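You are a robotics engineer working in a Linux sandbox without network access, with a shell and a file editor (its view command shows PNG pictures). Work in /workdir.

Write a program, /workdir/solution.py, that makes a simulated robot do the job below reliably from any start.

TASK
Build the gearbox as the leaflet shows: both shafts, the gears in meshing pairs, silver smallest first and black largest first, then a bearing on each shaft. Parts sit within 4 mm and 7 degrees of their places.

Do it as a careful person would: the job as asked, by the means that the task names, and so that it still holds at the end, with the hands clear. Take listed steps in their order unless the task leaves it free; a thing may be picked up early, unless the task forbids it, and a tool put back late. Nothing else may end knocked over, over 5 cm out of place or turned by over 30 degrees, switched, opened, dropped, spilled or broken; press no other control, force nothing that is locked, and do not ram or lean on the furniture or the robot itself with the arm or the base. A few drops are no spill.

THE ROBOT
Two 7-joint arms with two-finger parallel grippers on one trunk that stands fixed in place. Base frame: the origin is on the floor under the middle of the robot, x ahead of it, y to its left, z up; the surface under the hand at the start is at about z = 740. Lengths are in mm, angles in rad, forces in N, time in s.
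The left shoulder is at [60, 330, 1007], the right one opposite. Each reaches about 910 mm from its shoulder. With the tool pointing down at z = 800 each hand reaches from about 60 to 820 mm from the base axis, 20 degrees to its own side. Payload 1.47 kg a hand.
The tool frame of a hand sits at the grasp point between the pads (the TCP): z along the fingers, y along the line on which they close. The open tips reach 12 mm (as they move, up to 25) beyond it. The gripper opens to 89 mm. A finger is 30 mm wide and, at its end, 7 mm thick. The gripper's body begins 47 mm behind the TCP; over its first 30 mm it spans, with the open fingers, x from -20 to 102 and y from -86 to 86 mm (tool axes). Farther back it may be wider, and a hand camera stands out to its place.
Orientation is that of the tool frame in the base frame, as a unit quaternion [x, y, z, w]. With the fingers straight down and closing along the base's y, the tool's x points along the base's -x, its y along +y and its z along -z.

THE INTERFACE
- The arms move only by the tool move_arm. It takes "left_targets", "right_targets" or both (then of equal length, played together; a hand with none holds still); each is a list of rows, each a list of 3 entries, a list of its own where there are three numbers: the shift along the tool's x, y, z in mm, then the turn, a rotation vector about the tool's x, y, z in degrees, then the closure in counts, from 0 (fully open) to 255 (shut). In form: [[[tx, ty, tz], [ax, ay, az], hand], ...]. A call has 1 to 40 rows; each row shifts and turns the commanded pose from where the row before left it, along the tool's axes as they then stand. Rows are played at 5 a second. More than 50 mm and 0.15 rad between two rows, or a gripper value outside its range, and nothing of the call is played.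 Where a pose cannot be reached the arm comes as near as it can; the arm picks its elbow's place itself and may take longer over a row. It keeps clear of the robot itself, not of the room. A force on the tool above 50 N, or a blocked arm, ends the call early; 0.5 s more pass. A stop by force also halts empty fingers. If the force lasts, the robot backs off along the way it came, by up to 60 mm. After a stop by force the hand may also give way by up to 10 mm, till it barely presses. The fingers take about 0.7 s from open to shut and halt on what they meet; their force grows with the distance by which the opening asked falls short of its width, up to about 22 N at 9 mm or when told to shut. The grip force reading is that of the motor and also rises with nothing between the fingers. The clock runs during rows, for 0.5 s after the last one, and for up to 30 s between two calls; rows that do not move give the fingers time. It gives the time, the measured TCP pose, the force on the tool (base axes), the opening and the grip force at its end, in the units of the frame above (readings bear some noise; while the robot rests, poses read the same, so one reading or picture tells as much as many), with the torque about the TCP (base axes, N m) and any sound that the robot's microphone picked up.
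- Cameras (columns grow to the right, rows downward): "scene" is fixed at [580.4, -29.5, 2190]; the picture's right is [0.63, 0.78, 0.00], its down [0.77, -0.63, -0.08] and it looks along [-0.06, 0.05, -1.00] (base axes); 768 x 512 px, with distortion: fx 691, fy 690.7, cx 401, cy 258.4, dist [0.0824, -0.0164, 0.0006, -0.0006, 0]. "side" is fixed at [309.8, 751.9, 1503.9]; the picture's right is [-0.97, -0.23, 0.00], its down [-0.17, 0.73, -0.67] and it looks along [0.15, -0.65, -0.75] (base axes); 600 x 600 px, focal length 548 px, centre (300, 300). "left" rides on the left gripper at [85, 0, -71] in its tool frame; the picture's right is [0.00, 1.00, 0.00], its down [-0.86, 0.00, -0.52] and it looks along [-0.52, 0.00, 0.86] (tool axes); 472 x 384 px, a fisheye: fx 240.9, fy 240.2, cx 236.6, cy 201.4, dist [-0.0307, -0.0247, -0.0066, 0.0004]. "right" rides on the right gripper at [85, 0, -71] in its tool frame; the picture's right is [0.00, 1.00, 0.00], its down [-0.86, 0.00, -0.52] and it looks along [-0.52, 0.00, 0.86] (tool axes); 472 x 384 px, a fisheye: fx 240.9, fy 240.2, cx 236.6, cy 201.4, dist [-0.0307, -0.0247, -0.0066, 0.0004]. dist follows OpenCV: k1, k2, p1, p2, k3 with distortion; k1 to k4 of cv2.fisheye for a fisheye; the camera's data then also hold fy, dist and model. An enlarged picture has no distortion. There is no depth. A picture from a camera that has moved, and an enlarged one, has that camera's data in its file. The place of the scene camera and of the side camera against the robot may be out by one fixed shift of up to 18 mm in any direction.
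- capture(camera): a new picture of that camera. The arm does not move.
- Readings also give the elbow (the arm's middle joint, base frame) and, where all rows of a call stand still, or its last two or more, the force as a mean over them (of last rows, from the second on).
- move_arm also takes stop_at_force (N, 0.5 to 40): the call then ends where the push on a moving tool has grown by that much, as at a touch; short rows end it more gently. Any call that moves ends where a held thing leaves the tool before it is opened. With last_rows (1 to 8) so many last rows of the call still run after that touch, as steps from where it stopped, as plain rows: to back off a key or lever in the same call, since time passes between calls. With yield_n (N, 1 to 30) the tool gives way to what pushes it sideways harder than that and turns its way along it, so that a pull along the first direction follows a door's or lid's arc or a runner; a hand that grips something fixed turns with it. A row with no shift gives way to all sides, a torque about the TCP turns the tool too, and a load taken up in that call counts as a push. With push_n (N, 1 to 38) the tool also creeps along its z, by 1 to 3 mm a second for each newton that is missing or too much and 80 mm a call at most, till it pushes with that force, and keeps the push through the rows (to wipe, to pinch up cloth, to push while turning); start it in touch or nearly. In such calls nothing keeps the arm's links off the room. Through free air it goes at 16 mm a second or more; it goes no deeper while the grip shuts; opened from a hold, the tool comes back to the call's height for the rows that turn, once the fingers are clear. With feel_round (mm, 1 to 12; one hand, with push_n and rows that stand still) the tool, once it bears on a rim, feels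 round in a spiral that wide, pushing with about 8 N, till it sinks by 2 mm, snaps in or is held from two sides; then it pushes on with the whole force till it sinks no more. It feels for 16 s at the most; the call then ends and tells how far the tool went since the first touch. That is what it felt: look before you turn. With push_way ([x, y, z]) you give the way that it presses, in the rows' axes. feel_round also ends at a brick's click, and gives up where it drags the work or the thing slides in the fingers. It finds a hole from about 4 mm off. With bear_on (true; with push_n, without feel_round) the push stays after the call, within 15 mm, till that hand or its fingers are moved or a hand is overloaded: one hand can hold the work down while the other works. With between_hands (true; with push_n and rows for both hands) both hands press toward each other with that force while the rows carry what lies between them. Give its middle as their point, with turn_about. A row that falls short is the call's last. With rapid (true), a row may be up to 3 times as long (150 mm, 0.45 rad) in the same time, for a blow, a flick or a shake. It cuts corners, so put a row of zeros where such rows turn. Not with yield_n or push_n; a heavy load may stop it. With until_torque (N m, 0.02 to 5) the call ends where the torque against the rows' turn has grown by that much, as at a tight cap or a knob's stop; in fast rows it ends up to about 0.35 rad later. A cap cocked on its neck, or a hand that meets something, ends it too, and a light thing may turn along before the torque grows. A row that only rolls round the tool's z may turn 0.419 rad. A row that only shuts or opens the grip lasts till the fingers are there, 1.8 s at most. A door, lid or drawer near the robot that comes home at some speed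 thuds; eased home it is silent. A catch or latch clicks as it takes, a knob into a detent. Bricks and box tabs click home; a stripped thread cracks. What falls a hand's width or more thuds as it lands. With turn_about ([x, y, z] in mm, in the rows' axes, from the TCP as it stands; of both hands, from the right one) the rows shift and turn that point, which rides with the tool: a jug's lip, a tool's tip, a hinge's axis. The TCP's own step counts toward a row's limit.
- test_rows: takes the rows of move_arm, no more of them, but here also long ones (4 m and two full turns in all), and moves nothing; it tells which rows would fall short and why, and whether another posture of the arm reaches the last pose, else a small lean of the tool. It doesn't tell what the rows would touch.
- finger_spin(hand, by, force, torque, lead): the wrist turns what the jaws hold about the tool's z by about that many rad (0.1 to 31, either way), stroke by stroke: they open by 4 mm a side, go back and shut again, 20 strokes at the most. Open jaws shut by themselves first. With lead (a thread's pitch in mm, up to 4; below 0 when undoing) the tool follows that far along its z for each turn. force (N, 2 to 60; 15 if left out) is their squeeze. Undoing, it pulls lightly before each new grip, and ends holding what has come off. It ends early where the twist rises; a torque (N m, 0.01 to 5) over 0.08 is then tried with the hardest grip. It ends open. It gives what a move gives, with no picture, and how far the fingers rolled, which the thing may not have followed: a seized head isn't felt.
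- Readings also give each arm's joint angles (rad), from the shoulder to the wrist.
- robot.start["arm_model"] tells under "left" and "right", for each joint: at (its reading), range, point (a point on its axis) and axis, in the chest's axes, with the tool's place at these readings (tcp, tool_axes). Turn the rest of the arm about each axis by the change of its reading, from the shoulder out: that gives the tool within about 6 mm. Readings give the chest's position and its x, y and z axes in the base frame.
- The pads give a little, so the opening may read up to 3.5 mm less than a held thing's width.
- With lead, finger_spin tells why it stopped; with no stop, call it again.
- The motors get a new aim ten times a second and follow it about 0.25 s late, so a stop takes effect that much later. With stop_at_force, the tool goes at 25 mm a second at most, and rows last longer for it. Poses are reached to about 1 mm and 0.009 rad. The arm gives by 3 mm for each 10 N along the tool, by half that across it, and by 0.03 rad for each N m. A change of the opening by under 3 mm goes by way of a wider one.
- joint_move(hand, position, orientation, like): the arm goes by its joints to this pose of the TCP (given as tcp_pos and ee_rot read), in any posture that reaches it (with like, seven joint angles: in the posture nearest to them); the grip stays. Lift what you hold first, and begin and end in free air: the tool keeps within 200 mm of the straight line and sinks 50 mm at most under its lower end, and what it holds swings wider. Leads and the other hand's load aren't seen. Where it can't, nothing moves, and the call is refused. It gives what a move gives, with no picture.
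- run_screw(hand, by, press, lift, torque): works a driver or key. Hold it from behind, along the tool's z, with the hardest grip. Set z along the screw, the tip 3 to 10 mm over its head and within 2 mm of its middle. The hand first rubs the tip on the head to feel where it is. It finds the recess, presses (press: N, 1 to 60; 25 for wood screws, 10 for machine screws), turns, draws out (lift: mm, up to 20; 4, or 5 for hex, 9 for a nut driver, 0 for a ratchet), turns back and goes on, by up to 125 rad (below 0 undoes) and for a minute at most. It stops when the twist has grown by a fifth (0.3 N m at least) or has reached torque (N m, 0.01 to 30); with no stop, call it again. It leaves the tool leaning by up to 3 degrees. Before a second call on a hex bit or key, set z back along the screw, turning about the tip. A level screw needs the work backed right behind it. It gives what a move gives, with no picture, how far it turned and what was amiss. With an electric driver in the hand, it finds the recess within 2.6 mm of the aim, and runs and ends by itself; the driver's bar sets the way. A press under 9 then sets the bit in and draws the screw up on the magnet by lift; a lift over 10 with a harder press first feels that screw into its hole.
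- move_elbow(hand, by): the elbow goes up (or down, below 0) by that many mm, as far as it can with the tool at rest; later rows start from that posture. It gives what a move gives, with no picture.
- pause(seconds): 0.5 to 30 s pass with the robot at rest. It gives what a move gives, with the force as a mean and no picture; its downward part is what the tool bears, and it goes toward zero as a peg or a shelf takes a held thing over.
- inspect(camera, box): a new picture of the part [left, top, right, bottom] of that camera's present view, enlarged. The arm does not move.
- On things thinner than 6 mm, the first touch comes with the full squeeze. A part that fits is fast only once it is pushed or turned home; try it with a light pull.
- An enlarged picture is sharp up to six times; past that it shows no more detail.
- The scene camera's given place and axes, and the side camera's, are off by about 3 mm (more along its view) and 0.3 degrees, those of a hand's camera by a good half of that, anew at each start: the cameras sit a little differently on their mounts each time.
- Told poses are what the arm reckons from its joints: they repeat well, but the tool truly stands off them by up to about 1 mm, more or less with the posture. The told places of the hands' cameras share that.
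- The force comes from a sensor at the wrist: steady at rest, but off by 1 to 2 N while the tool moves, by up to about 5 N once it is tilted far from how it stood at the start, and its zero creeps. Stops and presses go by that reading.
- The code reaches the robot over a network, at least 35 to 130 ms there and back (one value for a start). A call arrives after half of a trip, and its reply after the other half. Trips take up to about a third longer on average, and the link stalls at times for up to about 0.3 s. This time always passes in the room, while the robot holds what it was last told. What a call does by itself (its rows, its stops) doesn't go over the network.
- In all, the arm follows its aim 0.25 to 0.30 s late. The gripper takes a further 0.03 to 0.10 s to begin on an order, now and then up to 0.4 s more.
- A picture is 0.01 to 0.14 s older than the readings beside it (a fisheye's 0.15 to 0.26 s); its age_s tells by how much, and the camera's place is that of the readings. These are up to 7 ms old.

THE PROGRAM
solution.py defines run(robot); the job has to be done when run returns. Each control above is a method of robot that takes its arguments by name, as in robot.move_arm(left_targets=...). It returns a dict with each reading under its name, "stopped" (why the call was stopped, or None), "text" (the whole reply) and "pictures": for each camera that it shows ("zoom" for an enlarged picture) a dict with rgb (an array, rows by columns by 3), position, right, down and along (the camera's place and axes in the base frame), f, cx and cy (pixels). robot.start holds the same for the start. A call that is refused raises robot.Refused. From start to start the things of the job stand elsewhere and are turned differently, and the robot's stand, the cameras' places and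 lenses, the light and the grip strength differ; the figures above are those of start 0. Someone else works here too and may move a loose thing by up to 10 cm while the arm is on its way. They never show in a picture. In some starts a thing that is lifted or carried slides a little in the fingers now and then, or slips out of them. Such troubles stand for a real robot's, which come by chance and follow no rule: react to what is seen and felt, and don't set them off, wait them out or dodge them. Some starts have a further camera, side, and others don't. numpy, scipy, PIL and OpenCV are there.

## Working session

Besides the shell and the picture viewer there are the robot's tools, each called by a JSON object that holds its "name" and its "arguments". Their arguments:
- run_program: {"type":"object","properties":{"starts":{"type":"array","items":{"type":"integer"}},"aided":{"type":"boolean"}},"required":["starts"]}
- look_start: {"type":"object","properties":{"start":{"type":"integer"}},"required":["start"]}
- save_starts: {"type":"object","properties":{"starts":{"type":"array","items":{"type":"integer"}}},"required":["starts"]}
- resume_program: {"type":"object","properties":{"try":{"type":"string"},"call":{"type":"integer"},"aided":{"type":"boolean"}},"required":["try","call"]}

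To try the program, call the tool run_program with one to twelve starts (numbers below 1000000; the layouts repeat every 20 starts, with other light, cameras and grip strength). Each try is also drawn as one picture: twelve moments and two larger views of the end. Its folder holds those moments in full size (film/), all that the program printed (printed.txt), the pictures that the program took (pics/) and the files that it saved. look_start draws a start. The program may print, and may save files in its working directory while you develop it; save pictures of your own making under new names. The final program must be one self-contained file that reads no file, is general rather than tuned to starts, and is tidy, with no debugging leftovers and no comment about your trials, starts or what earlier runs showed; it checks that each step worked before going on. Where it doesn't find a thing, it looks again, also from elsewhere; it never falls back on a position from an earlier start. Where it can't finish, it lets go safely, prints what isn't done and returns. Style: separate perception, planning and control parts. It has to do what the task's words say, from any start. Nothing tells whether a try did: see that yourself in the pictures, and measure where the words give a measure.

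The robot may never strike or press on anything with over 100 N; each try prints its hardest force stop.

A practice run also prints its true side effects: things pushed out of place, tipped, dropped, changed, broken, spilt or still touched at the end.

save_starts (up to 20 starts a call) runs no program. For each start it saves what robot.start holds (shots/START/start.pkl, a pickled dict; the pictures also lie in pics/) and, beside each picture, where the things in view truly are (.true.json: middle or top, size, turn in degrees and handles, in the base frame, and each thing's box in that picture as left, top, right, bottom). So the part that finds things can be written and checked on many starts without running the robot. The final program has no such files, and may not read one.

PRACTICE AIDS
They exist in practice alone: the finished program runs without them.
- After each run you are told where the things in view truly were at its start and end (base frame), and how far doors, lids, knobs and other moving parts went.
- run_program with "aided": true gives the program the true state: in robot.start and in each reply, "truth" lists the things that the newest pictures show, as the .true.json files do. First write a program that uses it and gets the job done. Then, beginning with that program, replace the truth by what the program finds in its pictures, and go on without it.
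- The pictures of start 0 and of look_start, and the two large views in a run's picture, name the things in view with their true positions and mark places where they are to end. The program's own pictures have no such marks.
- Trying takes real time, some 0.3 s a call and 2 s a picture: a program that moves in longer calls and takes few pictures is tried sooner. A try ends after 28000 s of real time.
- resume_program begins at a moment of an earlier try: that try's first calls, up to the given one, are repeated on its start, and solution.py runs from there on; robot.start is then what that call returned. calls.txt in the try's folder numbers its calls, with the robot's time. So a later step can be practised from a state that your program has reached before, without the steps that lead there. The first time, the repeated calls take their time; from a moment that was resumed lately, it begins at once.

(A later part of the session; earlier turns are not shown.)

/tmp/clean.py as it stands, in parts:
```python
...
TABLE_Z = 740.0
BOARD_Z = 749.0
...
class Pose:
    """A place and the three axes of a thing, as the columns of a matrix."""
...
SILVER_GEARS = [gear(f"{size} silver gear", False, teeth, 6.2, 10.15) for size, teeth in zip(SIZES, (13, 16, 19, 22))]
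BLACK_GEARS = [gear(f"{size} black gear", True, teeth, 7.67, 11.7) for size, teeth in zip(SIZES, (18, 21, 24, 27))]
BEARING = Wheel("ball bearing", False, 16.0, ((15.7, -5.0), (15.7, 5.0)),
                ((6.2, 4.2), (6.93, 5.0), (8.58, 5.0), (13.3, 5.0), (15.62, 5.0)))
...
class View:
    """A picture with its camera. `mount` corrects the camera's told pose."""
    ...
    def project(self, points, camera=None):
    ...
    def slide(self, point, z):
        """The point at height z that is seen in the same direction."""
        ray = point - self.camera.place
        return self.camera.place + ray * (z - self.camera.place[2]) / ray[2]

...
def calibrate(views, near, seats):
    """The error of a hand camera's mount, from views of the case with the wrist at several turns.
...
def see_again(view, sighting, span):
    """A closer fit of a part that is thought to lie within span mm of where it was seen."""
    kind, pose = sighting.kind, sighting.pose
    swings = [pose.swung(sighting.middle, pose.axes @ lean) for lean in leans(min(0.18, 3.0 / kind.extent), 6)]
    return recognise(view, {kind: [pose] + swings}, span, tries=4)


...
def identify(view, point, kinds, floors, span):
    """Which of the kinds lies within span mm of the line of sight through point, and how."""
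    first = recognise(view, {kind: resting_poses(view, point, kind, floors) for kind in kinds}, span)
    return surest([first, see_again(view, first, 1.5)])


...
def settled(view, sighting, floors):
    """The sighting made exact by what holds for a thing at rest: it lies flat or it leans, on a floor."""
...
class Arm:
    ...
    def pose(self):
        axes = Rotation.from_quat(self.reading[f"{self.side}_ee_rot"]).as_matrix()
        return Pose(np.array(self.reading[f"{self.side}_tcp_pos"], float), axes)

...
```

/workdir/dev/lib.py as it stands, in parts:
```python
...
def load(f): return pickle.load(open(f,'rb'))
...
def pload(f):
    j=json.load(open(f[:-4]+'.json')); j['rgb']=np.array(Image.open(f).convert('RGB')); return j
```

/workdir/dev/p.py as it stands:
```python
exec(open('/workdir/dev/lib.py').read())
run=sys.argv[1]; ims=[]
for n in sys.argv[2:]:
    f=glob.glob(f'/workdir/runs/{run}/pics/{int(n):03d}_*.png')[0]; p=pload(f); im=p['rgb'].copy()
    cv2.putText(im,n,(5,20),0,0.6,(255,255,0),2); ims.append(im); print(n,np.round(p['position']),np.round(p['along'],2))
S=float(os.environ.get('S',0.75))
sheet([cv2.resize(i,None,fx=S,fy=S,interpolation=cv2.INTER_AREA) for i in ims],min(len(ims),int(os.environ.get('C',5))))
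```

{"name": "run_program", "arguments": {"starts": [132,133,134,135,136,137]}}

```text
start 132: the program ran to its end; ended at 628 s after 411 calls; force stops 0; side effects: none; picture: runs/038_start132/film.png
truly, at the start (base frame, mm): crankcase half middle [510.0, -60.0, 768.0], turned -90.0 degrees; main shaft middle [578.0, 237.0, 805.0], turned -90.0 degrees; smallest silver gear middle [371.0, 150.0, 756.0], turned -115.0 degrees; small silver gear middle [354.0, -42.0, 747.0], turned 89.0 degrees; large silver gear middle [473.0, 167.0, 756.0], turned -148.0 degrees; largest silver gear middle [497.0, 356.0, 747.0], turned -71.0 degrees; ball bearing middle [632.0, 26.0, 745.0], turned -73.0 degrees; lay shaft middle [578.0, -357.0, 800.0], turned -90.0 degrees; largest black gear middle [511.0, -349.0, 756.0], turned 61.0 degrees; large black gear middle [379.0, -169.0, 747.0], turned -48.0 degrees; small black gear middle [513.0, -461.0, 747.0], turned 120.0 degrees; smallest black gear middle [336.0, -323.0, 747.0], turned -176.0 degrees; ball bearing middle [661.0, -234.0, 745.0], turned -111.0 degrees; lay shaft board middle [490.0, -315.0, 755.0], turned -90.0 degrees; main shaft board middle [490.0, 195.0, 755.0], turned -90.0 degrees
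truly, at the end (base frame, mm): crankcase half middle [510.0, -60.0, 768.0], turned -90.0 degrees; main shaft middle [510.0, -82.0, 810.0], turned -21.0 degrees; smallest silver gear middle [510.0, -82.0, 786.0], turned 64.0 degrees; small silver gear middle [510.0, -82.0, 800.0], turned -78.0 degrees; large silver gear middle [510.0, -82.0, 814.0], turned -157.0 degrees; largest silver gear middle [510.0, -82.0, 828.0], turned -68.0 degrees; ball bearing middle [510.0, -82.0, 840.0], turned 179.0 degrees; lay shaft middle [510.0, -122.0, 805.0], turned -164.0 degrees; largest black gear middle [510.0, -122.0, 786.0], turned -4.0 degrees; large black gear middle [510.0, -122.0, 800.0], turned -150.0 degrees; small black gear middle [510.0, -122.0, 814.0], turned 126.0 degrees; smallest black gear middle [510.0, -123.0, 828.0], turned 94.0 degrees; ball bearing middle [510.0, -122.0, 840.0], turned -110.0 degrees; fallen leaf middle [420.0, 530.0, 742.0], turned 153.0 degrees; fallen leaf middle [355.0, 442.0, 742.0], turned -125.0 degrees
truly, parts that move: choke knob slides from 0 (shut) to 13 (open) mm: 0 at the start, 0 to 0 on the way, 0 at the end
smallest silver gear on the main seat: the fingers closed to 0 mm, not on the smallest silver gear
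The gearbox is built.

start 133: the program ran to its end; ended at 608 s after 387 calls; force stops 0; side effects: none; picture: runs/038_start133/film.png
truly, at the start (base frame, mm): crankcase half middle [559.0, -18.0, 768.0], turned 93.0 degrees; main shaft middle [628.0, 287.0, 805.0], turned -90.0 degrees; smallest silver gear middle [525.0, 170.0, 756.0], turned 18.0 degrees; small silver gear middle [383.0, 270.0, 747.0], turned 32.0 degrees; large silver gear middle [438.0, -25.0, 747.0], turned -10.0 degrees; largest silver gear middle [531.0, 287.0, 756.0], turned -109.0 degrees; ball bearing middle [670.0, 164.0, 752.0], turned 55.0 degrees; lay shaft middle [645.0, -319.0, 800.0], turned -91.0 degrees; largest black gear middle [433.0, -100.0, 747.0], turned -103.0 degrees; large black gear middle [564.0, -229.0, 756.0], turned -68.0 degrees; small black gear middle [542.0, -436.0, 747.0], turned -93.0 degrees; smallest black gear middle [422.0, -378.0, 747.0], turned 53.0 degrees; ball bearing middle [704.0, -144.0, 745.0], turned 101.0 degrees; lay shaft board middle [558.0, -275.0, 755.0], turned -91.0 degrees; main shaft board middle [540.0, 245.0, 755.0], turned -90.0 degrees
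truly, at the end (base frame, mm): crankcase half middle [559.0, -18.0, 768.0], turned 93.0 degrees; main shaft middle [558.0, 4.0, 810.0], turned 179.0 degrees; smallest silver gear middle [558.0, 4.0, 786.0], turned -59.0 degrees; small silver gear middle [558.0, 4.0, 800.0], turned -44.0 degrees; large silver gear middle [558.0, 4.0, 814.0], turned 82.0 degrees; largest silver gear middle [558.0, 4.0, 828.0], turned -110.0 degrees; ball bearing middle [556.0, 44.0, 840.0], turned -33.0 degrees; lay shaft middle [556.0, 44.0, 805.0], turned 87.0 degrees; largest black gear middle [556.0, 44.0, 786.0], turned -61.0 degrees; large black gear middle [556.0, 44.0, 800.0], turned -48.0 degrees; small black gear middle [556.0, 44.0, 814.0], turned 67.0 degrees; smallest black gear middle [556.0, 44.0, 828.0], turned 72.0 degrees; ball bearing middle [558.0, 4.0, 840.0], turned -97.0 degrees; fallen leaf middle [405.0, 492.0, 742.0], turned -125.0 degrees; fallen leaf middle [470.0, 580.0, 742.0], turned 153.0 degrees
truly, parts that move: choke knob slides from 0 (shut) to 13 (open) mm: 0 at the start, 0 to 0 on the way, 0 at the end
smallest silver gear on the main seat: the fingers closed to 0 mm, not on the smallest silver gear
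The gearbox is built.

start 134: the program ran to its end; ended at 574 s after 364 calls; force stops 0; side effects: none; picture: runs/038_start134/film.png
truly, at the start (base frame, mm): crankcase half middle [467.0, -92.0, 768.0], turned 8.0 degrees; main shaft middle [578.0, 187.0, 805.0], turned -90.0 degrees; smallest silver gear middle [348.0, 140.0, 750.0], turned 172.0 degrees; small silver gear middle [550.0, 244.0, 750.0], turned -92.0 degrees; large silver gear middle [436.0, 98.0, 756.0], turned -165.0 degrees; largest silver gear middle [501.0, 67.0, 756.0], turned 83.0 degrees; ball bearing middle [612.0, 122.0, 754.0], turned 41.0 degrees; lay shaft middle [578.0, -407.0, 800.0], turned -90.0 degrees; largest black gear middle [492.0, -323.0, 756.0], turned -90.0 degrees; large black gear middle [357.0, -235.0, 747.0], turned 68.0 degrees; small black gear middle [439.0, -229.0, 747.0], turned 168.0 degrees; smallest black gear middle [537.0, -500.0, 747.0], turned -7.0 degrees; ball bearing middle [673.0, -384.0, 745.0], turned 76.0 degrees; main shaft board middle [490.0, 145.0, 755.0], turned -90.0 degrees; lay shaft board middle [490.0, -365.0, 755.0], turned -90.0 degrees; pebble middle [612.0, 297.0, 742.0], turned -40.0 degrees
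truly, at the end (base frame, mm): crankcase half middle [467.0, -92.0, 768.0], turned 8.0 degrees; main shaft middle [488.0, -89.0, 810.0], turned -87.0 degrees; smallest silver gear middle [488.0, -89.0, 786.0], turned -7.0 degrees; small silver gear middle [488.0, -89.0, 800.0], turned -174.0 degrees; large silver gear middle [489.0, -88.0, 814.0], turned 103.0 degrees; largest silver gear middle [488.0, -89.0, 828.0], turned 2.0 degrees; ball bearing middle [528.0, -83.0, 840.0], turned 56.0 degrees; lay shaft middle [528.0, -83.0, 805.0], turned -1.0 degrees; largest black gear middle [528.0, -83.0, 786.0], turned -144.0 degrees; large black gear middle [528.0, -84.0, 800.0], turned 31.0 degrees; small black gear middle [528.0, -83.0, 814.0], turned -113.0 degrees; smallest black gear middle [528.0, -83.0, 828.0], turned 146.0 degrees; ball bearing middle [488.0, -89.0, 840.0], turned -68.0 degrees; fallen leaf middle [420.0, 480.0, 742.0], turned 153.0 degrees; fallen leaf middle [355.0, 392.0, 742.0], turned -125.0 degrees
truly, parts that move: choke knob slides from 0 (shut) to 13 (open) mm: 0 at the start, 0 to 0 on the way, 0 at the end
The gearbox is built.

start 135: the program ran to its end; ended at 558 s after 369 calls; force stops 0; side effects: none; picture: runs/038_start135/film.png
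truly, at the start (base frame, mm): crankcase half middle [422.0, -58.0, 768.0], turned 122.0 degrees; main shaft middle [478.0, 237.0, 805.0], turned -90.0 degrees; smallest silver gear middle [365.0, 348.0, 747.0], turned 120.0 degrees; small silver gear middle [421.0, 266.0, 756.0], turned -86.0 degrees; large silver gear middle [233.0, 97.0, 747.0], turned -42.0 degrees; largest silver gear middle [311.0, 227.0, 756.0], turned 70.0 degrees; ball bearing middle [550.0, 183.0, 745.0], turned 87.0 degrees; lay shaft middle [478.0, -357.0, 800.0], turned -90.0 degrees; largest black gear middle [312.0, -482.0, 747.0], turned -58.0 degrees; large black gear middle [250.0, -84.0, 747.0], turned -177.0 degrees; small black gear middle [324.0, -243.0, 756.0], turned -81.0 degrees; smallest black gear middle [430.0, -431.0, 747.0], turned -137.0 degrees; ball bearing middle [491.0, -243.0, 754.0], turned -24.0 degrees; main shaft board middle [390.0, 195.0, 755.0], turned -90.0 degrees; lay shaft board middle [390.0, -315.0, 755.0], turned -90.0 degrees; gearbox leaflet middle [681.0, 89.0, 873.0], turned -90.0 degrees
truly, at the end (base frame, mm): crankcase half middle [422.0, -58.0, 768.0], turned 122.0 degrees; main shaft middle [410.0, -40.0, 810.0], turned -151.0 degrees; smallest silver gear middle [410.0, -40.0, 786.0], turned 118.0 degrees; small silver gear middle [410.0, -39.0, 800.0], turned -70.0 degrees; large silver gear middle [410.0, -40.0, 814.0], turned -83.0 degrees; largest silver gear middle [410.0, -39.0, 828.0], turned 68.0 degrees; ball bearing middle [410.0, -40.0, 840.0], turned -167.0 degrees; lay shaft middle [389.0, -6.0, 805.0], turned 113.0 degrees; largest black gear middle [388.0, -6.0, 786.0], turned -9.0 degrees; large black gear middle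 [389.0, -6.0, 800.0], turned -86.0 degrees; small black gear middle [389.0, -6.0, 814.0], turned -51.0 degrees; smallest black gear middle [389.0, -6.0, 828.0], turned -100.0 degrees; ball bearing middle [389.0, -6.0, 840.0], turned 17.0 degrees; fallen leaf middle [320.0, 530.0, 742.0], turned 153.0 degrees; fallen leaf middle [255.0, 442.0, 742.0], turned -125.0 degrees; big screwdriver middle [606.0, -561.0, 753.0], turned 33.0 degrees
The gearbox is built.

start 136: the program ran to its end; ended at 548 s after 361 calls; force stops 0; side effects: none; picture: runs/038_start136/film.png
truly, at the start (base frame, mm): crankcase half middle [468.0, 102.0, 768.0], turned -87.0 degrees; main shaft middle [528.0, 387.0, 805.0], turned -90.0 degrees; smallest silver gear middle [502.0, 287.0, 756.0], turned -176.0 degrees; small silver gear middle [350.0, 117.0, 747.0], turned 108.0 degrees; large silver gear middle [311.0, 260.0, 754.0], turned -143.0 degrees; largest silver gear middle [380.0, 487.0, 747.0], turned 140.0 degrees; ball bearing middle [587.0, 24.0, 745.0], turned 155.0 degrees; lay shaft middle [528.0, -207.0, 800.0], turned -90.0 degrees; largest black gear middle [498.0, -305.0, 747.0], turned -74.0 degrees; large black gear middle [324.0, 21.0, 747.0], turned -21.0 degrees; small black gear middle [309.0, -325.0, 747.0], turned -47.0 degrees; smallest black gear middle [478.0, -117.0, 756.0], turned -8.0 degrees; ball bearing middle [556.0, -160.0, 754.0], turned -84.0 degrees; main shaft board middle [440.0, 345.0, 755.0], turned -90.0 degrees; gearbox leaflet middle [740.0, 251.0, 873.0], turned -90.0 degrees; lay shaft board middle [440.0, -165.0, 755.0], turned -90.0 degrees
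truly, at the end (base frame, mm): crankcase half middle [468.0, 102.0, 768.0], turned -87.0 degrees; main shaft middle [469.0, 80.0, 810.0], turned -95.0 degrees; smallest silver gear middle [469.0, 80.0, 786.0], turned -174.0 degrees; small silver gear middle [469.0, 80.0, 800.0], turned 170.0 degrees; large silver gear middle [469.0, 80.0, 814.0], turned 82.0 degrees; largest silver gear middle [469.0, 80.0, 828.0], turned 142.0 degrees; ball bearing middle [469.0, 80.0, 840.0], turned -84.0 degrees; lay shaft middle [471.0, 40.0, 805.0], turned -96.0 degrees; largest black gear middle [471.0, 39.0, 786.0], turned -59.0 degrees; large black gear middle [471.0, 40.0, 800.0], turned -161.0 degrees; small black gear middle [471.0, 40.0, 814.0], turned -36.0 degrees; smallest black gear middle [471.0, 40.0, 828.0], turned 2.0 degrees; ball bearing middle [471.0, 40.0, 840.0], turned 172.0 degrees; fallen leaf middle [305.0, 592.0, 742.0], turned -125.0 degrees; fallen leaf middle [370.0, 680.0, 742.0], turned 153.0 degrees
truly, parts that move: choke knob slides from 0 (shut) to 13 (open) mm: 0 at the start, 0 to 0 on the way, 0 at the end
ball bearing on the lay seat: the ball bearing slipped out of the fingers
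The gearbox is built.

start 137: the program ran to its end; ended at 547 s after 368 calls; force stops 0; side effects: none; picture: runs/038_start137/film.png
truly, at the start (base frame, mm): crankcase half middle [464.0, 33.0, 768.0], turned -90.0 degrees; main shaft middle [528.0, 337.0, 805.0], turned -90.0 degrees; smallest silver gear middle [424.0, 433.0, 747.0], turned 152.0 degrees; small silver gear middle [431.0, 304.0, 756.0], turned -109.0 degrees; large silver gear middle [475.0, 211.0, 756.0], turned 94.0 degrees; largest silver gear middle [316.0, 335.0, 756.0], turned -105.0 degrees; ball bearing middle [573.0, 49.0, 745.0], turned 2.0 degrees; lay shaft middle [528.0, -257.0, 800.0], turned -90.0 degrees; largest black gear middle [328.0, 99.0, 747.0], turned -48.0 degrees; large black gear middle [443.0, -234.0, 756.0], turned -107.0 degrees; small black gear middle [400.0, -352.0, 747.0], turned 149.0 degrees; smallest black gear middle [519.0, -338.0, 747.0], turned -156.0 degrees; ball bearing middle [598.0, -168.0, 745.0], turned -105.0 degrees; oily cotton waste middle [717.0, -234.0, 756.0]; main shaft board middle [440.0, 295.0, 755.0], turned -90.0 degrees; choke knob middle [798.0, -318.0, 793.0], slid to 0.0 (shut 0.0, open 13.0)
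truly, at the end (base frame, mm): crankcase half middle [464.0, 33.0, 768.0], turned -90.0 degrees; main shaft middle [464.0, 11.0, 810.0], turned -86.0 degrees; smallest silver gear middle [464.0, 11.0, 786.0], turned 143.0 degrees; small silver gear middle [464.0, 10.0, 800.0], turned 58.0 degrees; large silver gear middle [464.0, 11.0, 814.0], turned 91.0 degrees; largest silver gear middle [464.0, 10.0, 828.0], turned -105.0 degrees; ball bearing middle [464.0, 11.0, 840.0], turned 83.0 degrees; lay shaft middle [464.0, -29.0, 805.0], turned -159.0 degrees; largest black gear middle [464.0, -30.0, 786.0], turned -123.0 degrees; large black gear middle [464.0, -30.0, 800.0], turned -136.0 degrees; small black gear middle [464.0, -30.0, 814.0], turned 141.0 degrees; smallest black gear middle [464.0, -30.0, 828.0], turned -141.0 degrees; ball bearing middle [464.0, -29.0, 840.0], turned 175.0 degrees; fallen leaf middle [305.0, 542.0, 742.0], turned -125.0 degrees; fallen leaf middle [370.0, 630.0, 742.0], turned 153.0 degrees
truly, parts that move: choke knob slides from 0 (shut) to 13 (open) mm: 0 at the start, 0 to 0 on the way, 0 at the end
small black gear on the lay seat: the small black gear slipped out of the fingers
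The gearbox is built.
```

{"name": "run_program", "arguments": {"starts": [138,139,140,141,148,149]}}

```text
start 138: the program ran to its end; ended at 577 s after 372 calls; force stops 0; side effects: none; picture: runs/039_start138/film.png
truly, at the start (base frame, mm): crankcase half middle [453.0, -95.0, 768.0], turned -92.0 degrees; main shaft middle [528.0, 187.0, 805.0], turned -90.0 degrees; smallest silver gear middle [468.0, 112.0, 756.0], turned 145.0 degrees; small silver gear middle [303.0, -13.0, 747.0], turned -5.0 degrees; large silver gear middle [332.0, -171.0, 747.0], turned -171.0 degrees; largest silver gear middle [419.0, 227.0, 756.0], turned 80.0 degrees; ball bearing middle [573.0, 58.0, 751.0], turned 11.0 degrees; lay shaft middle [528.0, -407.0, 800.0], turned -90.0 degrees; largest black gear middle [321.0, -246.0, 747.0], turned -108.0 degrees; large black gear middle [320.0, -91.0, 747.0], turned 46.0 degrees; small black gear middle [514.0, -332.0, 756.0], turned 156.0 degrees; smallest black gear middle [321.0, -407.0, 756.0], turned -25.0 degrees; ball bearing middle [583.0, -107.0, 745.0], turned 63.0 degrees; main shaft board middle [440.0, 145.0, 755.0], turned -90.0 degrees; lay shaft board middle [440.0, -365.0, 755.0], turned -90.0 degrees; pebble middle [562.0, 297.0, 742.0], turned -40.0 degrees
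truly, at the end (base frame, mm): crankcase half middle [453.0, -95.0, 768.0], turned -92.0 degrees; main shaft middle [452.0, -117.0, 810.0], turned -24.0 degrees; smallest silver gear middle [452.0, -117.0, 786.0], turned 153.0 degrees; small silver gear middle [452.0, -118.0, 800.0], turned -170.0 degrees; large silver gear middle [452.0, -117.0, 814.0], turned 49.0 degrees; largest silver gear middle [452.0, -118.0, 828.0], turned 78.0 degrees; ball bearing middle [451.0, -157.0, 840.0], turned 117.0 degrees; lay shaft middle [450.0, -157.0, 805.0], turned -92.0 degrees; largest black gear middle [451.0, -157.0, 786.0], turned -90.0 degrees; large black gear middle [450.0, -157.0, 800.0], turned -167.0 degrees; small black gear middle [450.0, -157.0, 814.0], turned -14.0 degrees; smallest black gear middle [450.0, -157.0, 828.0], turned -10.0 degrees; ball bearing middle [452.0, -117.0, 840.0], turned 23.0 degrees; fallen leaf middle [370.0, 480.0, 742.0], turned 153.0 degrees; fallen leaf middle [305.0, 392.0, 742.0], turned -125.0 degrees
truly, parts that move: choke knob slides from 0 (shut) to 13 (open) mm: 0 at the start, 0 to 0 on the way, 0 at the end
ball bearing on the main seat: the ball bearing slipped out of the fingers
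The gearbox is built.

start 139: the program ran to its end; ended at 638 s after 402 calls; force stops 0; side effects: none; picture: runs/039_start139/film.png
truly, at the start (base frame, mm): crankcase half middle [460.0, -60.0, 768.0], turned -90.0 degrees; main shaft middle [528.0, 237.0, 805.0], turned -90.0 degrees; smallest silver gear middle [330.0, 130.0, 756.0], turned 165.0 degrees; small silver gear middle [360.0, 272.0, 756.0], turned -146.0 degrees; large silver gear middle [385.0, 102.0, 753.0], turned -8.0 degrees; largest silver gear middle [312.0, 54.0, 747.0], turned 116.0 degrees; ball bearing middle [609.0, 165.0, 745.0], turned 75.0 degrees; lay shaft middle [528.0, -357.0, 800.0], turned -90.0 degrees; largest black gear middle [449.0, -471.0, 747.0], turned 145.0 degrees; large black gear middle [322.0, -267.0, 756.0], turned -40.0 degrees; small black gear middle [307.0, -94.0, 747.0], turned -18.0 degrees; smallest black gear middle [347.0, -376.0, 756.0], turned 46.0 degrees; ball bearing middle [573.0, -281.0, 753.0], turned 33.0 degrees; main shaft board middle [440.0, 195.0, 755.0], turned -90.0 degrees; lay shaft board middle [440.0, -315.0, 755.0], turned -90.0 degrees; pebble middle [562.0, 347.0, 742.0], turned -40.0 degrees
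truly, at the end (base frame, mm): crankcase half middle [460.0, -60.0, 768.0], turned -90.0 degrees; main shaft middle [460.0, -82.0, 810.0], turned -26.0 degrees; smallest silver gear middle [460.0, -82.0, 786.0], turned -99.0 degrees; small silver gear middle [460.0, -82.0, 800.0], turned -147.0 degrees; large silver gear middle [460.0, -82.0, 814.0], turned -5.0 degrees; largest silver gear middle [460.0, -82.0, 828.0], turned 178.0 degrees; ball bearing middle [460.0, -82.0, 840.0], turned 13.0 degrees; lay shaft middle [460.0, -122.0, 805.0], turned -171.0 degrees; largest black gear middle [460.0, -122.0, 786.0], turned 142.0 degrees; large black gear middle [460.0, -122.0, 800.0], turned -30.0 degrees; small black gear middle [460.0, -122.0, 814.0], turned -64.0 degrees; smallest black gear middle [460.0, -122.0, 828.0], turned -127.0 degrees; ball bearing middle [460.0, -122.0, 840.0], turned 126.0 degrees; fallen leaf middle [370.0, 530.0, 742.0], turned 153.0 degrees; fallen leaf middle [305.0, 442.0, 742.0], turned -125.0 degrees
truly, parts that move: choke knob slides from 0 (shut) to 13 (open) mm: 0 at the start, 0 to 0 on the way, 0 at the end
largest silver gear on the main seat: the fingers closed to 0 mm, not on the largest silver gear
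The gearbox is built.

start 140: the program ran to its end; ended at 567 s after 374 calls; force stops 0; side effects: none; picture: runs/039_start140/film.png
truly, at the start (base frame, mm): crankcase half middle [502.0, 47.0, 768.0], turned 96.0 degrees; main shaft middle [578.0, 337.0, 805.0], turned -90.0 degrees; smallest silver gear middle [548.0, 449.0, 747.0], turned -105.0 degrees; small silver gear middle [447.0, 362.0, 756.0], turned 7.0 degrees; large silver gear middle [502.0, 266.0, 756.0], turned -139.0 degrees; largest silver gear middle [429.0, 432.0, 747.0], turned -150.0 degrees; ball bearing middle [628.0, 353.0, 751.0], turned 127.0 degrees; lay shaft middle [578.0, -257.0, 800.0], turned -90.0 degrees; largest black gear middle [520.0, -152.0, 756.0], turned 21.0 degrees; large black gear middle [346.0, -49.0, 747.0], turned -143.0 degrees; small black gear middle [500.0, -363.0, 747.0], turned 150.0 degrees; smallest black gear middle [352.0, -333.0, 747.0], turned 151.0 degrees; ball bearing middle [708.0, -276.0, 745.0], turned 25.0 degrees; lay shaft board middle [490.0, -215.0, 755.0], turned -90.0 degrees; main shaft board middle [490.0, 295.0, 755.0], turned -90.0 degrees; oily cotton waste middle [767.0, -234.0, 756.0]
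truly, at the end (base frame, mm): crankcase half middle [502.0, 47.0, 768.0], turned 96.0 degrees; main shaft middle [500.0, 69.0, 810.0], turned -163.0 degrees; smallest silver gear middle [500.0, 68.0, 786.0], turned 166.0 degrees; small silver gear middle [500.0, 69.0, 800.0], turned 8.0 degrees; large silver gear middle [500.0, 68.0, 814.0], turned 60.0 degrees; largest silver gear middle [500.0, 68.0, 828.0], turned -156.0 degrees; ball bearing middle [495.0, 108.0, 840.0], turned 25.0 degrees; lay shaft middle [495.0, 108.0, 805.0], turned 102.0 degrees; largest black gear middle [495.0, 108.0, 786.0], turned 23.0 degrees; large black gear middle [495.0, 108.0, 800.0], turned -17.0 degrees; small black gear middle [495.0, 108.0, 814.0], turned -145.0 degrees; smallest black gear middle [496.0, 108.0, 828.0], turned 155.0 degrees; ball bearing middle [500.0, 69.0, 840.0], turned -53.0 degrees; fallen leaf middle [355.0, 542.0, 742.0], turned -125.0 degrees; fallen leaf middle [420.0, 630.0, 742.0], turned 153.0 degrees
truly, parts that move: choke knob slides from 0 (shut) to 13 (open) mm: 0 at the start, 0 to 0 on the way, 0 at the end; idle screw turns from 0 (shut) to 540 (open) degrees: 180 at the start, 180 to 180 on the way, 180 at the end; throttle lever turns from 0 (shut) to 75 (open) degrees: -0 at the start, -0 to -0 on the way, -0 at the end
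smallest silver gear on the main seat: the fingers closed to 0 mm, not on the smallest silver gear
The gearbox is built.

start 141: the program ran to its end; ended at 552 s after 366 calls; force stops 0; side effects: none; picture: runs/039_start141/film.png
truly, at the start (base frame, mm): crankcase half middle [432.0, -43.0, 768.0], turned -86.0 degrees; main shaft middle [528.0, 237.0, 805.0], turned -90.0 degrees; smallest silver gear middle [271.0, 223.0, 747.0], turned 78.0 degrees; small silver gear middle [409.0, 163.0, 756.0], turned 55.0 degrees; large silver gear middle [287.0, -10.0, 747.0], turned -88.0 degrees; largest silver gear middle [471.0, 343.0, 747.0], turned -111.0 degrees; ball bearing middle [602.0, 302.0, 745.0], turned 65.0 degrees; lay shaft middle [542.0, -347.0, 800.0], turned -92.0 degrees; largest black gear middle [463.0, -336.0, 756.0], turned -150.0 degrees; large black gear middle [305.0, -115.0, 747.0], turned 90.0 degrees; small black gear middle [334.0, -356.0, 756.0], turned -34.0 degrees; smallest black gear middle [419.0, -439.0, 747.0], turned 60.0 degrees; ball bearing middle [676.0, -265.0, 745.0], turned 119.0 degrees; main shaft board middle [440.0, 195.0, 755.0], turned -90.0 degrees; pebble middle [562.0, 347.0, 742.0], turned -40.0 degrees; sweet wrapper middle [583.0, 359.0, 740.0], its own corners [[561.0, 356.0, 740.0], [599.0, 345.0, 740.0], [605.0, 362.0, 740.0], [567.0, 374.0, 740.0]], 100% lying open
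truly, at the end (base frame, mm): crankcase half middle [432.0, -43.0, 768.0], turned -86.0 degrees; main shaft middle [434.0, -66.0, 810.0], turned -93.0 degrees; smallest silver gear middle [434.0, -65.0, 786.0], turned 176.0 degrees; small silver gear middle [434.0, -65.0, 800.0], turned 76.0 degrees; large silver gear middle [434.0, -66.0, 814.0], turned 9.0 degrees; largest silver gear middle [434.0, -65.0, 828.0], turned -122.0 degrees; ball bearing middle [434.0, -66.0, 840.0], turned 20.0 degrees; lay shaft middle [437.0, -105.0, 805.0], turned -84.0 degrees; largest black gear middle [437.0, -105.0, 786.0], turned 162.0 degrees; large black gear middle [437.0, -105.0, 800.0], turned 145.0 degrees; small black gear middle [437.0, -105.0, 814.0], turned 155.0 degrees; smallest black gear middle [437.0, -105.0, 828.0], turned 69.0 degrees; ball bearing middle [437.0, -105.0, 840.0], turned 91.0 degrees; fallen leaf middle [370.0, 530.0, 742.0], turned 153.0 degrees; fallen leaf middle [305.0, 442.0, 742.0], turned -125.0 degrees
truly, parts that move: choke knob slides from 0 (shut) to 13 (open) mm: 0 at the start, 0 to 0 on the way, 0 at the end
The gearbox is built.

start 148: the program ran to its end; ended at 593 s after 371 calls; force stops 0; side effects: none; picture: runs/039_start148/film.png
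truly, at the start (base frame, mm): crankcase half middle [436.0, -174.0, 768.0], turned -100.0 degrees; main shaft middle [528.0, 137.0, 805.0], turned -90.0 degrees; smallest silver gear middle [293.0, -20.0, 747.0], turned -29.0 degrees; small silver gear middle [419.0, 2.0, 753.0], turned -115.0 degrees; large silver gear middle [339.0, 266.0, 747.0], turned 90.0 degrees; largest silver gear middle [498.0, 13.0, 756.0], turned -156.0 degrees; ball bearing middle [566.0, 5.0, 751.0], turned 145.0 degrees; lay shaft middle [528.0, -457.0, 800.0], turned -90.0 degrees; largest black gear middle [417.0, -596.0, 747.0], turned 56.0 degrees; large black gear middle [385.0, -491.0, 756.0], turned 52.0 degrees; small black gear middle [473.0, -467.0, 756.0], turned 93.0 degrees; smallest black gear middle [305.0, -541.0, 747.0], turned -158.0 degrees; ball bearing middle [581.0, -497.0, 750.0], turned -20.0 degrees; main shaft board middle [440.0, 95.0, 755.0], turned -90.0 degrees; gearbox leaflet middle [752.0, -32.0, 873.0], turned -85.0 degrees; lay shaft board middle [440.0, -415.0, 755.0], turned -90.0 degrees
truly, at the end (base frame, mm): crankcase half middle [436.0, -174.0, 768.0], turned -100.0 degrees; main shaft middle [432.0, -195.0, 810.0], turned -32.0 degrees; smallest silver gear middle [432.0, -195.0, 786.0], turned 153.0 degrees; small silver gear middle [432.0, -195.0, 800.0], turned -113.0 degrees; large silver gear middle [432.0, -195.0, 814.0], turned 23.0 degrees; largest silver gear middle [432.0, -195.0, 828.0], turned -12.0 degrees; ball bearing middle [425.0, -235.0, 840.0], turned -52.0 degrees; lay shaft middle [425.0, -235.0, 805.0], turned 119.0 degrees; largest black gear middle [425.0, -235.0, 786.0], turned -36.0 degrees; large black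 gear middle [425.0, -235.0, 800.0], turned -129.0 degrees; small black gear middle [425.0, -235.0, 814.0], turned 45.0 degrees; smallest black gear middle [425.0, -235.0, 828.0], turned 22.0 degrees; ball bearing middle [432.0, -195.0, 840.0], turned 54.0 degrees; fallen leaf middle [370.0, 430.0, 742.0], turned 153.0 degrees; fallen leaf middle [305.0, 342.0, 742.0], turned -125.0 degrees; lay shaft board middle [440.0, -415.0, 755.0], turned -90.0 degrees
truly, parts that move: choke knob slides from 0 (shut) to 13 (open) mm: 0 at the start, 0 to 0 on the way, 0 at the end
largest black gear on the lay seat: the largest black gear slipped out of the fingers
small black gear on the lay seat: the fingers met something on the way to the small black gear
The gearbox is built.

start 149: the program ran to its end; ended at 812 s after 509 calls; force stops 0; side effects: none; picture: runs/039_start149/film.png
truly, at the start (base frame, mm): crankcase half middle [521.0, -140.0, 768.0], turned -89.0 degrees; main shaft middle [578.0, 137.0, 805.0], turned -90.0 degrees; smallest silver gear middle [339.0, 112.0, 747.0], turned 176.0 degrees; small silver gear middle [453.0, 249.0, 747.0], turned 141.0 degrees; large silver gear middle [363.0, 49.0, 756.0], turned -67.0 degrees; largest silver gear middle [492.0, 53.0, 756.0], turned -21.0 degrees; ball bearing middle [574.0, 283.0, 745.0], turned -123.0 degrees; lay shaft middle [578.0, -457.0, 800.0], turned -90.0 degrees; largest black gear middle [381.0, -165.0, 747.0], turned 30.0 degrees; large black gear middle [394.0, -267.0, 747.0], turned -83.0 degrees; small black gear middle [517.0, -581.0, 747.0], turned -111.0 degrees; smallest black gear middle [369.0, -348.0, 756.0], turned -31.0 degrees; ball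 bearing middle [647.0, -228.0, 745.0], turned -40.0 degrees; main shaft board middle [490.0, 95.0, 755.0], turned -90.0 degrees; lay shaft board middle [490.0, -415.0, 755.0], turned -90.0 degrees; fallen leaf middle [355.0, 342.0, 742.0], turned -125.0 degrees
truly, at the end (base frame, mm): crankcase half middle [521.0, -140.0, 768.0], turned -89.0 degrees; main shaft middle [522.0, -162.0, 810.0], turned -24.0 degrees; smallest silver gear middle [336.0, 120.0, 747.0], turned -179.0 degrees; small silver gear middle [453.0, 249.0, 747.0], turned 141.0 degrees; large silver gear middle [363.0, 49.0, 756.0], turned -67.0 degrees; largest silver gear middle [492.0, 53.0, 756.0], turned -21.0 degrees; ball bearing middle [574.0, 283.0, 745.0], turned -123.0 degrees; lay shaft middle [522.0, -202.0, 805.0], turned -91.0 degrees; largest black gear middle [381.0, -165.0, 747.0], turned 30.0 degrees; large black gear middle [394.0, -267.0, 747.0], turned -83.0 degrees; small black gear middle [517.0, -581.0, 747.0], turned -111.0 degrees; smallest black gear middle [369.0, -348.0, 756.0], turned -31.0 degrees; ball bearing middle [647.0, -228.0, 745.0], turned -40.0 degrees; fallen leaf middle [420.0, 430.0, 742.0], turned 153.0 degrees; fallen leaf middle [355.0, 342.0, 742.0], turned -125.0 degrees
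truly, parts that move: choke knob slides from 0 (shut) to 13 (open) mm: 0 at the start, 0 to 0 on the way, 0 at the end
smallest silver gear on the main seat: the fingers closed to 0 mm, not on the smallest silver gear
smallest silver gear on the main seat: the smallest silver gear had to be moved into the open
smallest silver gear on the main seat: the fingers met something on the way to the smallest silver gear
smallest silver gear on the main seat: the smallest silver gear had to be moved into the open
smallest silver gear on the main seat: the fingers met something on the way to the smallest silver gear
Stopped: the smallest silver gear is nowhere to be found where the fingers can take it
Not done: smallest silver gear on the main seat, largest black gear on the lay seat, small silver gear on the main seat, large black gear on the lay seat, large silver gear on the main seat, small black gear on the lay seat, largest silver gear on the main seat, smallest black gear on the lay seat, ball bearing on the main seat, ball bearing on the lay seat
```

```bash
cd /workdir; ls runs/039_start149/pics | grep png | awk -F_ '$1>=95 && $1<=215' | tr '\n' ' '; echo; awk '$1>=84 && $1<=190 {printf "%s:%s:%s ", $1,$2,substr($4,1,4)}' runs/039_start149/calls.txt; C=4 S=0.62 python3 dev/p.py 039_start149 $(ls runs/039_start149/pics | grep zoom.png | awk -F_ '$1>=104 {print $1}' | head -16)
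```

```text
103_right.png 104_zoom.png 108_zoom.png 111_zoom.png 121_zoom.png 122_zoom.png 134_zoom.png 137_zoom.png 144_zoom.png 145_zoom.png 157_zoom.png 161_zoom.png 167_zoom.png 175_zoom.png 179_zoom.png 180_zoom.png 181_zoom.png 182_zoom.png 185_zoom.png 189_zoom.png 192_zoom.png 195_zoom.png 198_zoom.png 203_scene.png 204_zoom.png 205_zoom.png 206_zoom.png 207_zoom.png 208_zoom.png 209_zoom.png 210_zoom.png 211_zoom.png 
84:123.8:test 85:125.1:move 86:125.2:capt 87:125.2:insp 88:125.5:test 89:128.7:move 90:128.7:insp 91:130.3:test 92:134.4:move 93:134.5:insp 94:135.8:test 95:140.0:move 96:141.2:move 97:142.9:move 98:145.1:move 99:145.2:test 100:146.6:move 101:146.7:insp 102:148.1:insp 103:148.5:test 104:150.2:move 105:152.8:move 106:156.0:move 107:157.6:move 108:159.0:move 109:161.2:move 110:161.3:test 111:162.7:move 112:162.8:insp 113:166.4:test 114:169.6:move 115:169.6:insp 116:171.1:test 117:175.5:move 118:177.7:move 119:177.9:test 120:179.2:move 121:179.3:insp 122:180.7:insp 123:181.1:test 124:182.9:move 125:185.4:move 126:188.2:move 127:189.8:move 128:191.2:move 129:193.4:move 130:193.5:test 131:194.9:move 132:195.0:insp 133:197.7:test 134:201.3:move 135:201.4:insp 136:203.1:test 137:207.3:move 138:209.4:move 139:209.6:test 140:211.0:move 141:211.1:insp 142:212.7:test 143:217.6:move 144:219.0:move 145:220.3:join 146:220.5:test 147:223.5:move 148:223.5:insp 149:226.0:test 150:230.0:move 151:230.0:insp 152:230.1:insp 153:230.2:insp 154:230.2:insp 155:234.5:test 156:236.3:move 157:236.3:insp 158:236.8:test 159:238.3:move 160:238.4:insp 161:238.6:test 162:242.2:move 163:242.2:insp 164:242.4:test 165:246.0:move 166:246.0:insp 167:246.2:test 168:249.4:move 169:249.5:insp 170:254.9:test 171:258.9:move 172:260.4:join 173:260.5:capt 174:260.6:insp 175:260.6:insp 176:260.7:insp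 177:260.7:insp 178:260.8:insp 179:260.9:insp 180:260.9:insp 181:261.0:insp 182:274.3:test 183:279.1:move 184:280.5:move 185:282.6:move 186:282.6:insp 187:283.6:test 188:286.6:move 189:286.6:insp 190:288.7:test 104 [ 523. -287.  976.] [ 0.    0.52 -0.86]
108 [361.  27. 975.] [-0.13  0.5  -0.86]
111 [423. 111. 912.] [-0.51 -0.02 -0.86]
121 [425. 108. 976.] [-0.51  0.   -0.86]
122 [425. 108. 976.] [-0.51  0.   -0.86]
134 [417. 116. 976.] [-0.52 -0.   -0.86]
137 [406.  72. 904.] [-0.43  0.28 -0.86]
144 [410.  74. 976.] [-0.44  0.26 -0.86]
145 [410.  74. 976.] [-0.44  0.26 -0.86]
157 [406.  75. 976.] [-0.45  0.26 -0.86]
161 [392. 184. 903.] [-0.34 -0.39 -0.86]
167 [397. 179. 976.] [-0.37 -0.37 -0.86]
175 [579. 685. 976.] [-0.13 -0.5  -0.86]
179 [ 356.  200. 1078.] [-0.13 -0.49 -0.86]
180 [ 356.  200. 1078.] [-0.13 -0.49 -0.86]
181 [ 356.  200. 1078.] [-0.13 -0.49 -0.86]
```

View /tmp/m.png

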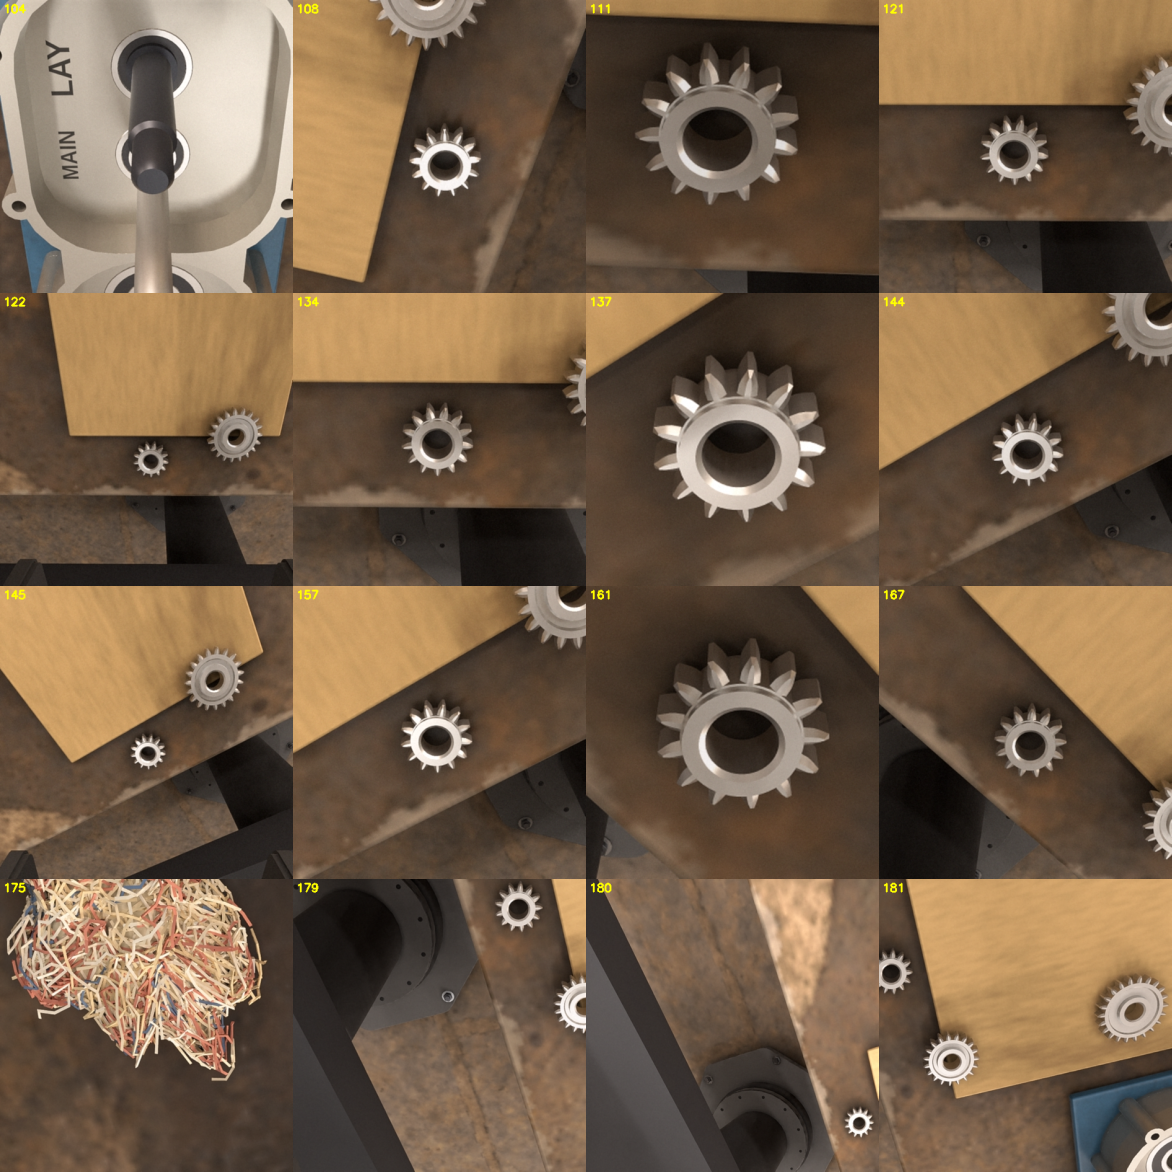

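```bash
cd /workdir && cat > /tmp/t4.py <<'E'
exec(open('/workdir/dev/lib.py').read())
R='/workdir/runs/039_start149/pics/'
rs=sorted(glob.glob(R+'*_right.png'))
mount,case=calibrate([View(pload(f)) for f in rs[1:4]],np.array([521.,-140.]),[1])
kind=SILVER_GEARS[0]; fl=[TABLE_Z,BOARD_Z]
def f(s): return '%s tilt %.1f sc %.2f'%(s.pose.place,np.degrees(s.pose.tilt),s.score)
V=lambda n: View(pload(R+f'{n:03d}_zoom.png'),mount)
for a,b,p in ((108,111,[339,112,754.]),(121,None,[339,112,754.]),(134,137,[336,118,754.]),(144,None,[336,118,754.]),(157,161,[336,120,754.])):
    v=V(a); s=identify(v,np.array(p),[kind],fl,3.5); t=settled(v,s,fl); print(a,f(s),'->',f(t))
    if b:
        for z in (747,756):
            t0=replace(t,pose=Pose(v.slide(t.pose.place,z),t.pose.axes))
            w=V(b); s=see_again(w,t0,6.0); print('  ',b,'from',t0.pose.place,f(s),'->',f(settled(w,s,fl)))
E
python3 /tmp/t4.py
```

```text
108 [338.99 111.53 746.83] tilt 0.6 sc 0.79 -> [338.98 111.51 747.  ] tilt 0.0 sc 0.79
   111 from [338.98 111.51 747.  ] [339.48 111.38 747.7 ] tilt 1.1 sc 0.73 -> [338.99 111.37 747.  ] tilt 0.0 sc 0.73
   111 from [339.9  108.24 756.  ] [341.92 111.41 751.82] tilt 0.2 sc 0.73 -> [341.85 111.49 751.75] tilt 0.0 sc 0.73
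121 [340.21 113.63 747.62] tilt 2.0 sc 0.79 -> [339.78 113.59 747.  ] tilt 0.0 sc 0.79
134 [336.74 117.07 749.2 ] tilt 6.4 sc 0.76 -> [336.23 117.03 747.  ] tilt 0.0 sc 0.76
   137 from [336.23 117.03 747.  ] [335.9  117.43 746.93] tilt 0.8 sc 0.79 -> [335.89 117.47 747.  ] tilt 0.0 sc 0.79
   137 from [339.37 117.04 756.  ] [337.27 116.63 749.38] tilt 2.8 sc 0.78 -> [335.89 117.47 747.  ] tilt 0.0 sc 0.78
144 [335.95 117.3  746.55] tilt 0.4 sc 0.81 -> [336.06 117.23 747.  ] tilt 0.0 sc 0.81
157 [336.06 118.79 747.6 ] tilt 2.0 sc 0.82 -> [335.78 119.11 747.  ] tilt 0.0 sc 0.82
   161 from [335.78 119.11 747.  ] [336.37 119.29 747.4 ] tilt 0.9 sc 0.79 -> [336.17 119.04 747.  ] tilt 0.0 sc 0.79
   161 from [338.51 117.45 756.  ] [337.11 120.15 749.08] tilt 2.4 sc 0.78 -> [336.17 119.03 747.  ] tilt 0.0 sc 0.78
```

```bash
cd /workdir; ls shots | tr '\n' ' '; ls shots/9/pics; cat > /tmp/t5.py <<'E'
exec(open('/workdir/dev/lib.py').read())
from multiprocessing import Pool
KINDS={k.name:k for k in SILVER_GEARS+BLACK_GEARS+[BEARING]} if isinstance(SILVER_GEARS,list) else {k.name:k for k in (*SILVER_GEARS,*BLACK_GEARS,BEARING)}
def truth(s):
    T=[]
    for f in glob.glob(f'/workdir/shots/{s%20}/**/*.true.json',recursive=True):
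        j=json.load(open(f)); T+=j if isinstance(j,list) else [x for v in j.values() if isinstance(v,list) for x in v]
    return [t for t in T if isinstance(t,dict)]
def one(R):
    s=int(R.split('start')[-1]); T=truth(s); out=[]
    cc=[t for t in T if 'crankcase' in t['name']][0]
    key='centre' if 'centre' in cc else 'middle'
    mounts={}
    for h in ('left','right'):
        rs=sorted(glob.glob(R+f'/pics/*_{h}.png'))
        r=calibrate([View(pload(f)) for f in rs[1:4]],np.array(cc[key][:2]),[1]); mounts[h]=r and r[0]
    fs=sorted(glob.glob(R+'/pics/*.png'))
    for i,f in enumerate(fs):
        if not f.endswith('zoom.png'): continue
        j=json.load(open(f[:-4]+'.json'))
        if j['position'][2]>925: continue
        h=[g.split('_')[-1][:-4] for g in fs[i:] if g.endswith(('left.png','right.png'))][:1]
        if not h or not mounts[h[0]]: continue
        v=View(pload(f),mounts[h[0]])
        for t in T:
            k=KINDS.get(t['name'])
            if k and min(abs(t[key][2]-k.top-z) for z in (740,749))<0.4 and np.linalg.norm(v.project(np.array(t[key],float))-v.size/2)<0.15*v.size[0]:
                out.append((f,(mounts[h[0]].place,mounts[h[0]].axes),t['name'],t[key],fs[i-1])); break
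    return out
if __name__=='__main__':
    with Pool(2) as p: L=sum(p.map(one,sorted(glob.glob('/workdir/runs/03[5-9]_*'))),[])
    pickle.dump(L,open('/tmp/appr.pkl','wb')); print(len(L))
E
time python3 /tmp/t5.py
```

```text
0 1 10 11 12 13 14 15 16 17 18 19 2 3 4 5 6 7 8 9 000_left.json
000_left.png
000_left.true.json
000_right.json
000_right.png
000_right.true.json
000_scene.json
000_scene.png
000_scene.true.json
000_side.json
000_side.png
000_side.true.json
283
real	0m27.622s
user	0m50.313s
sys	0m1.379s
```

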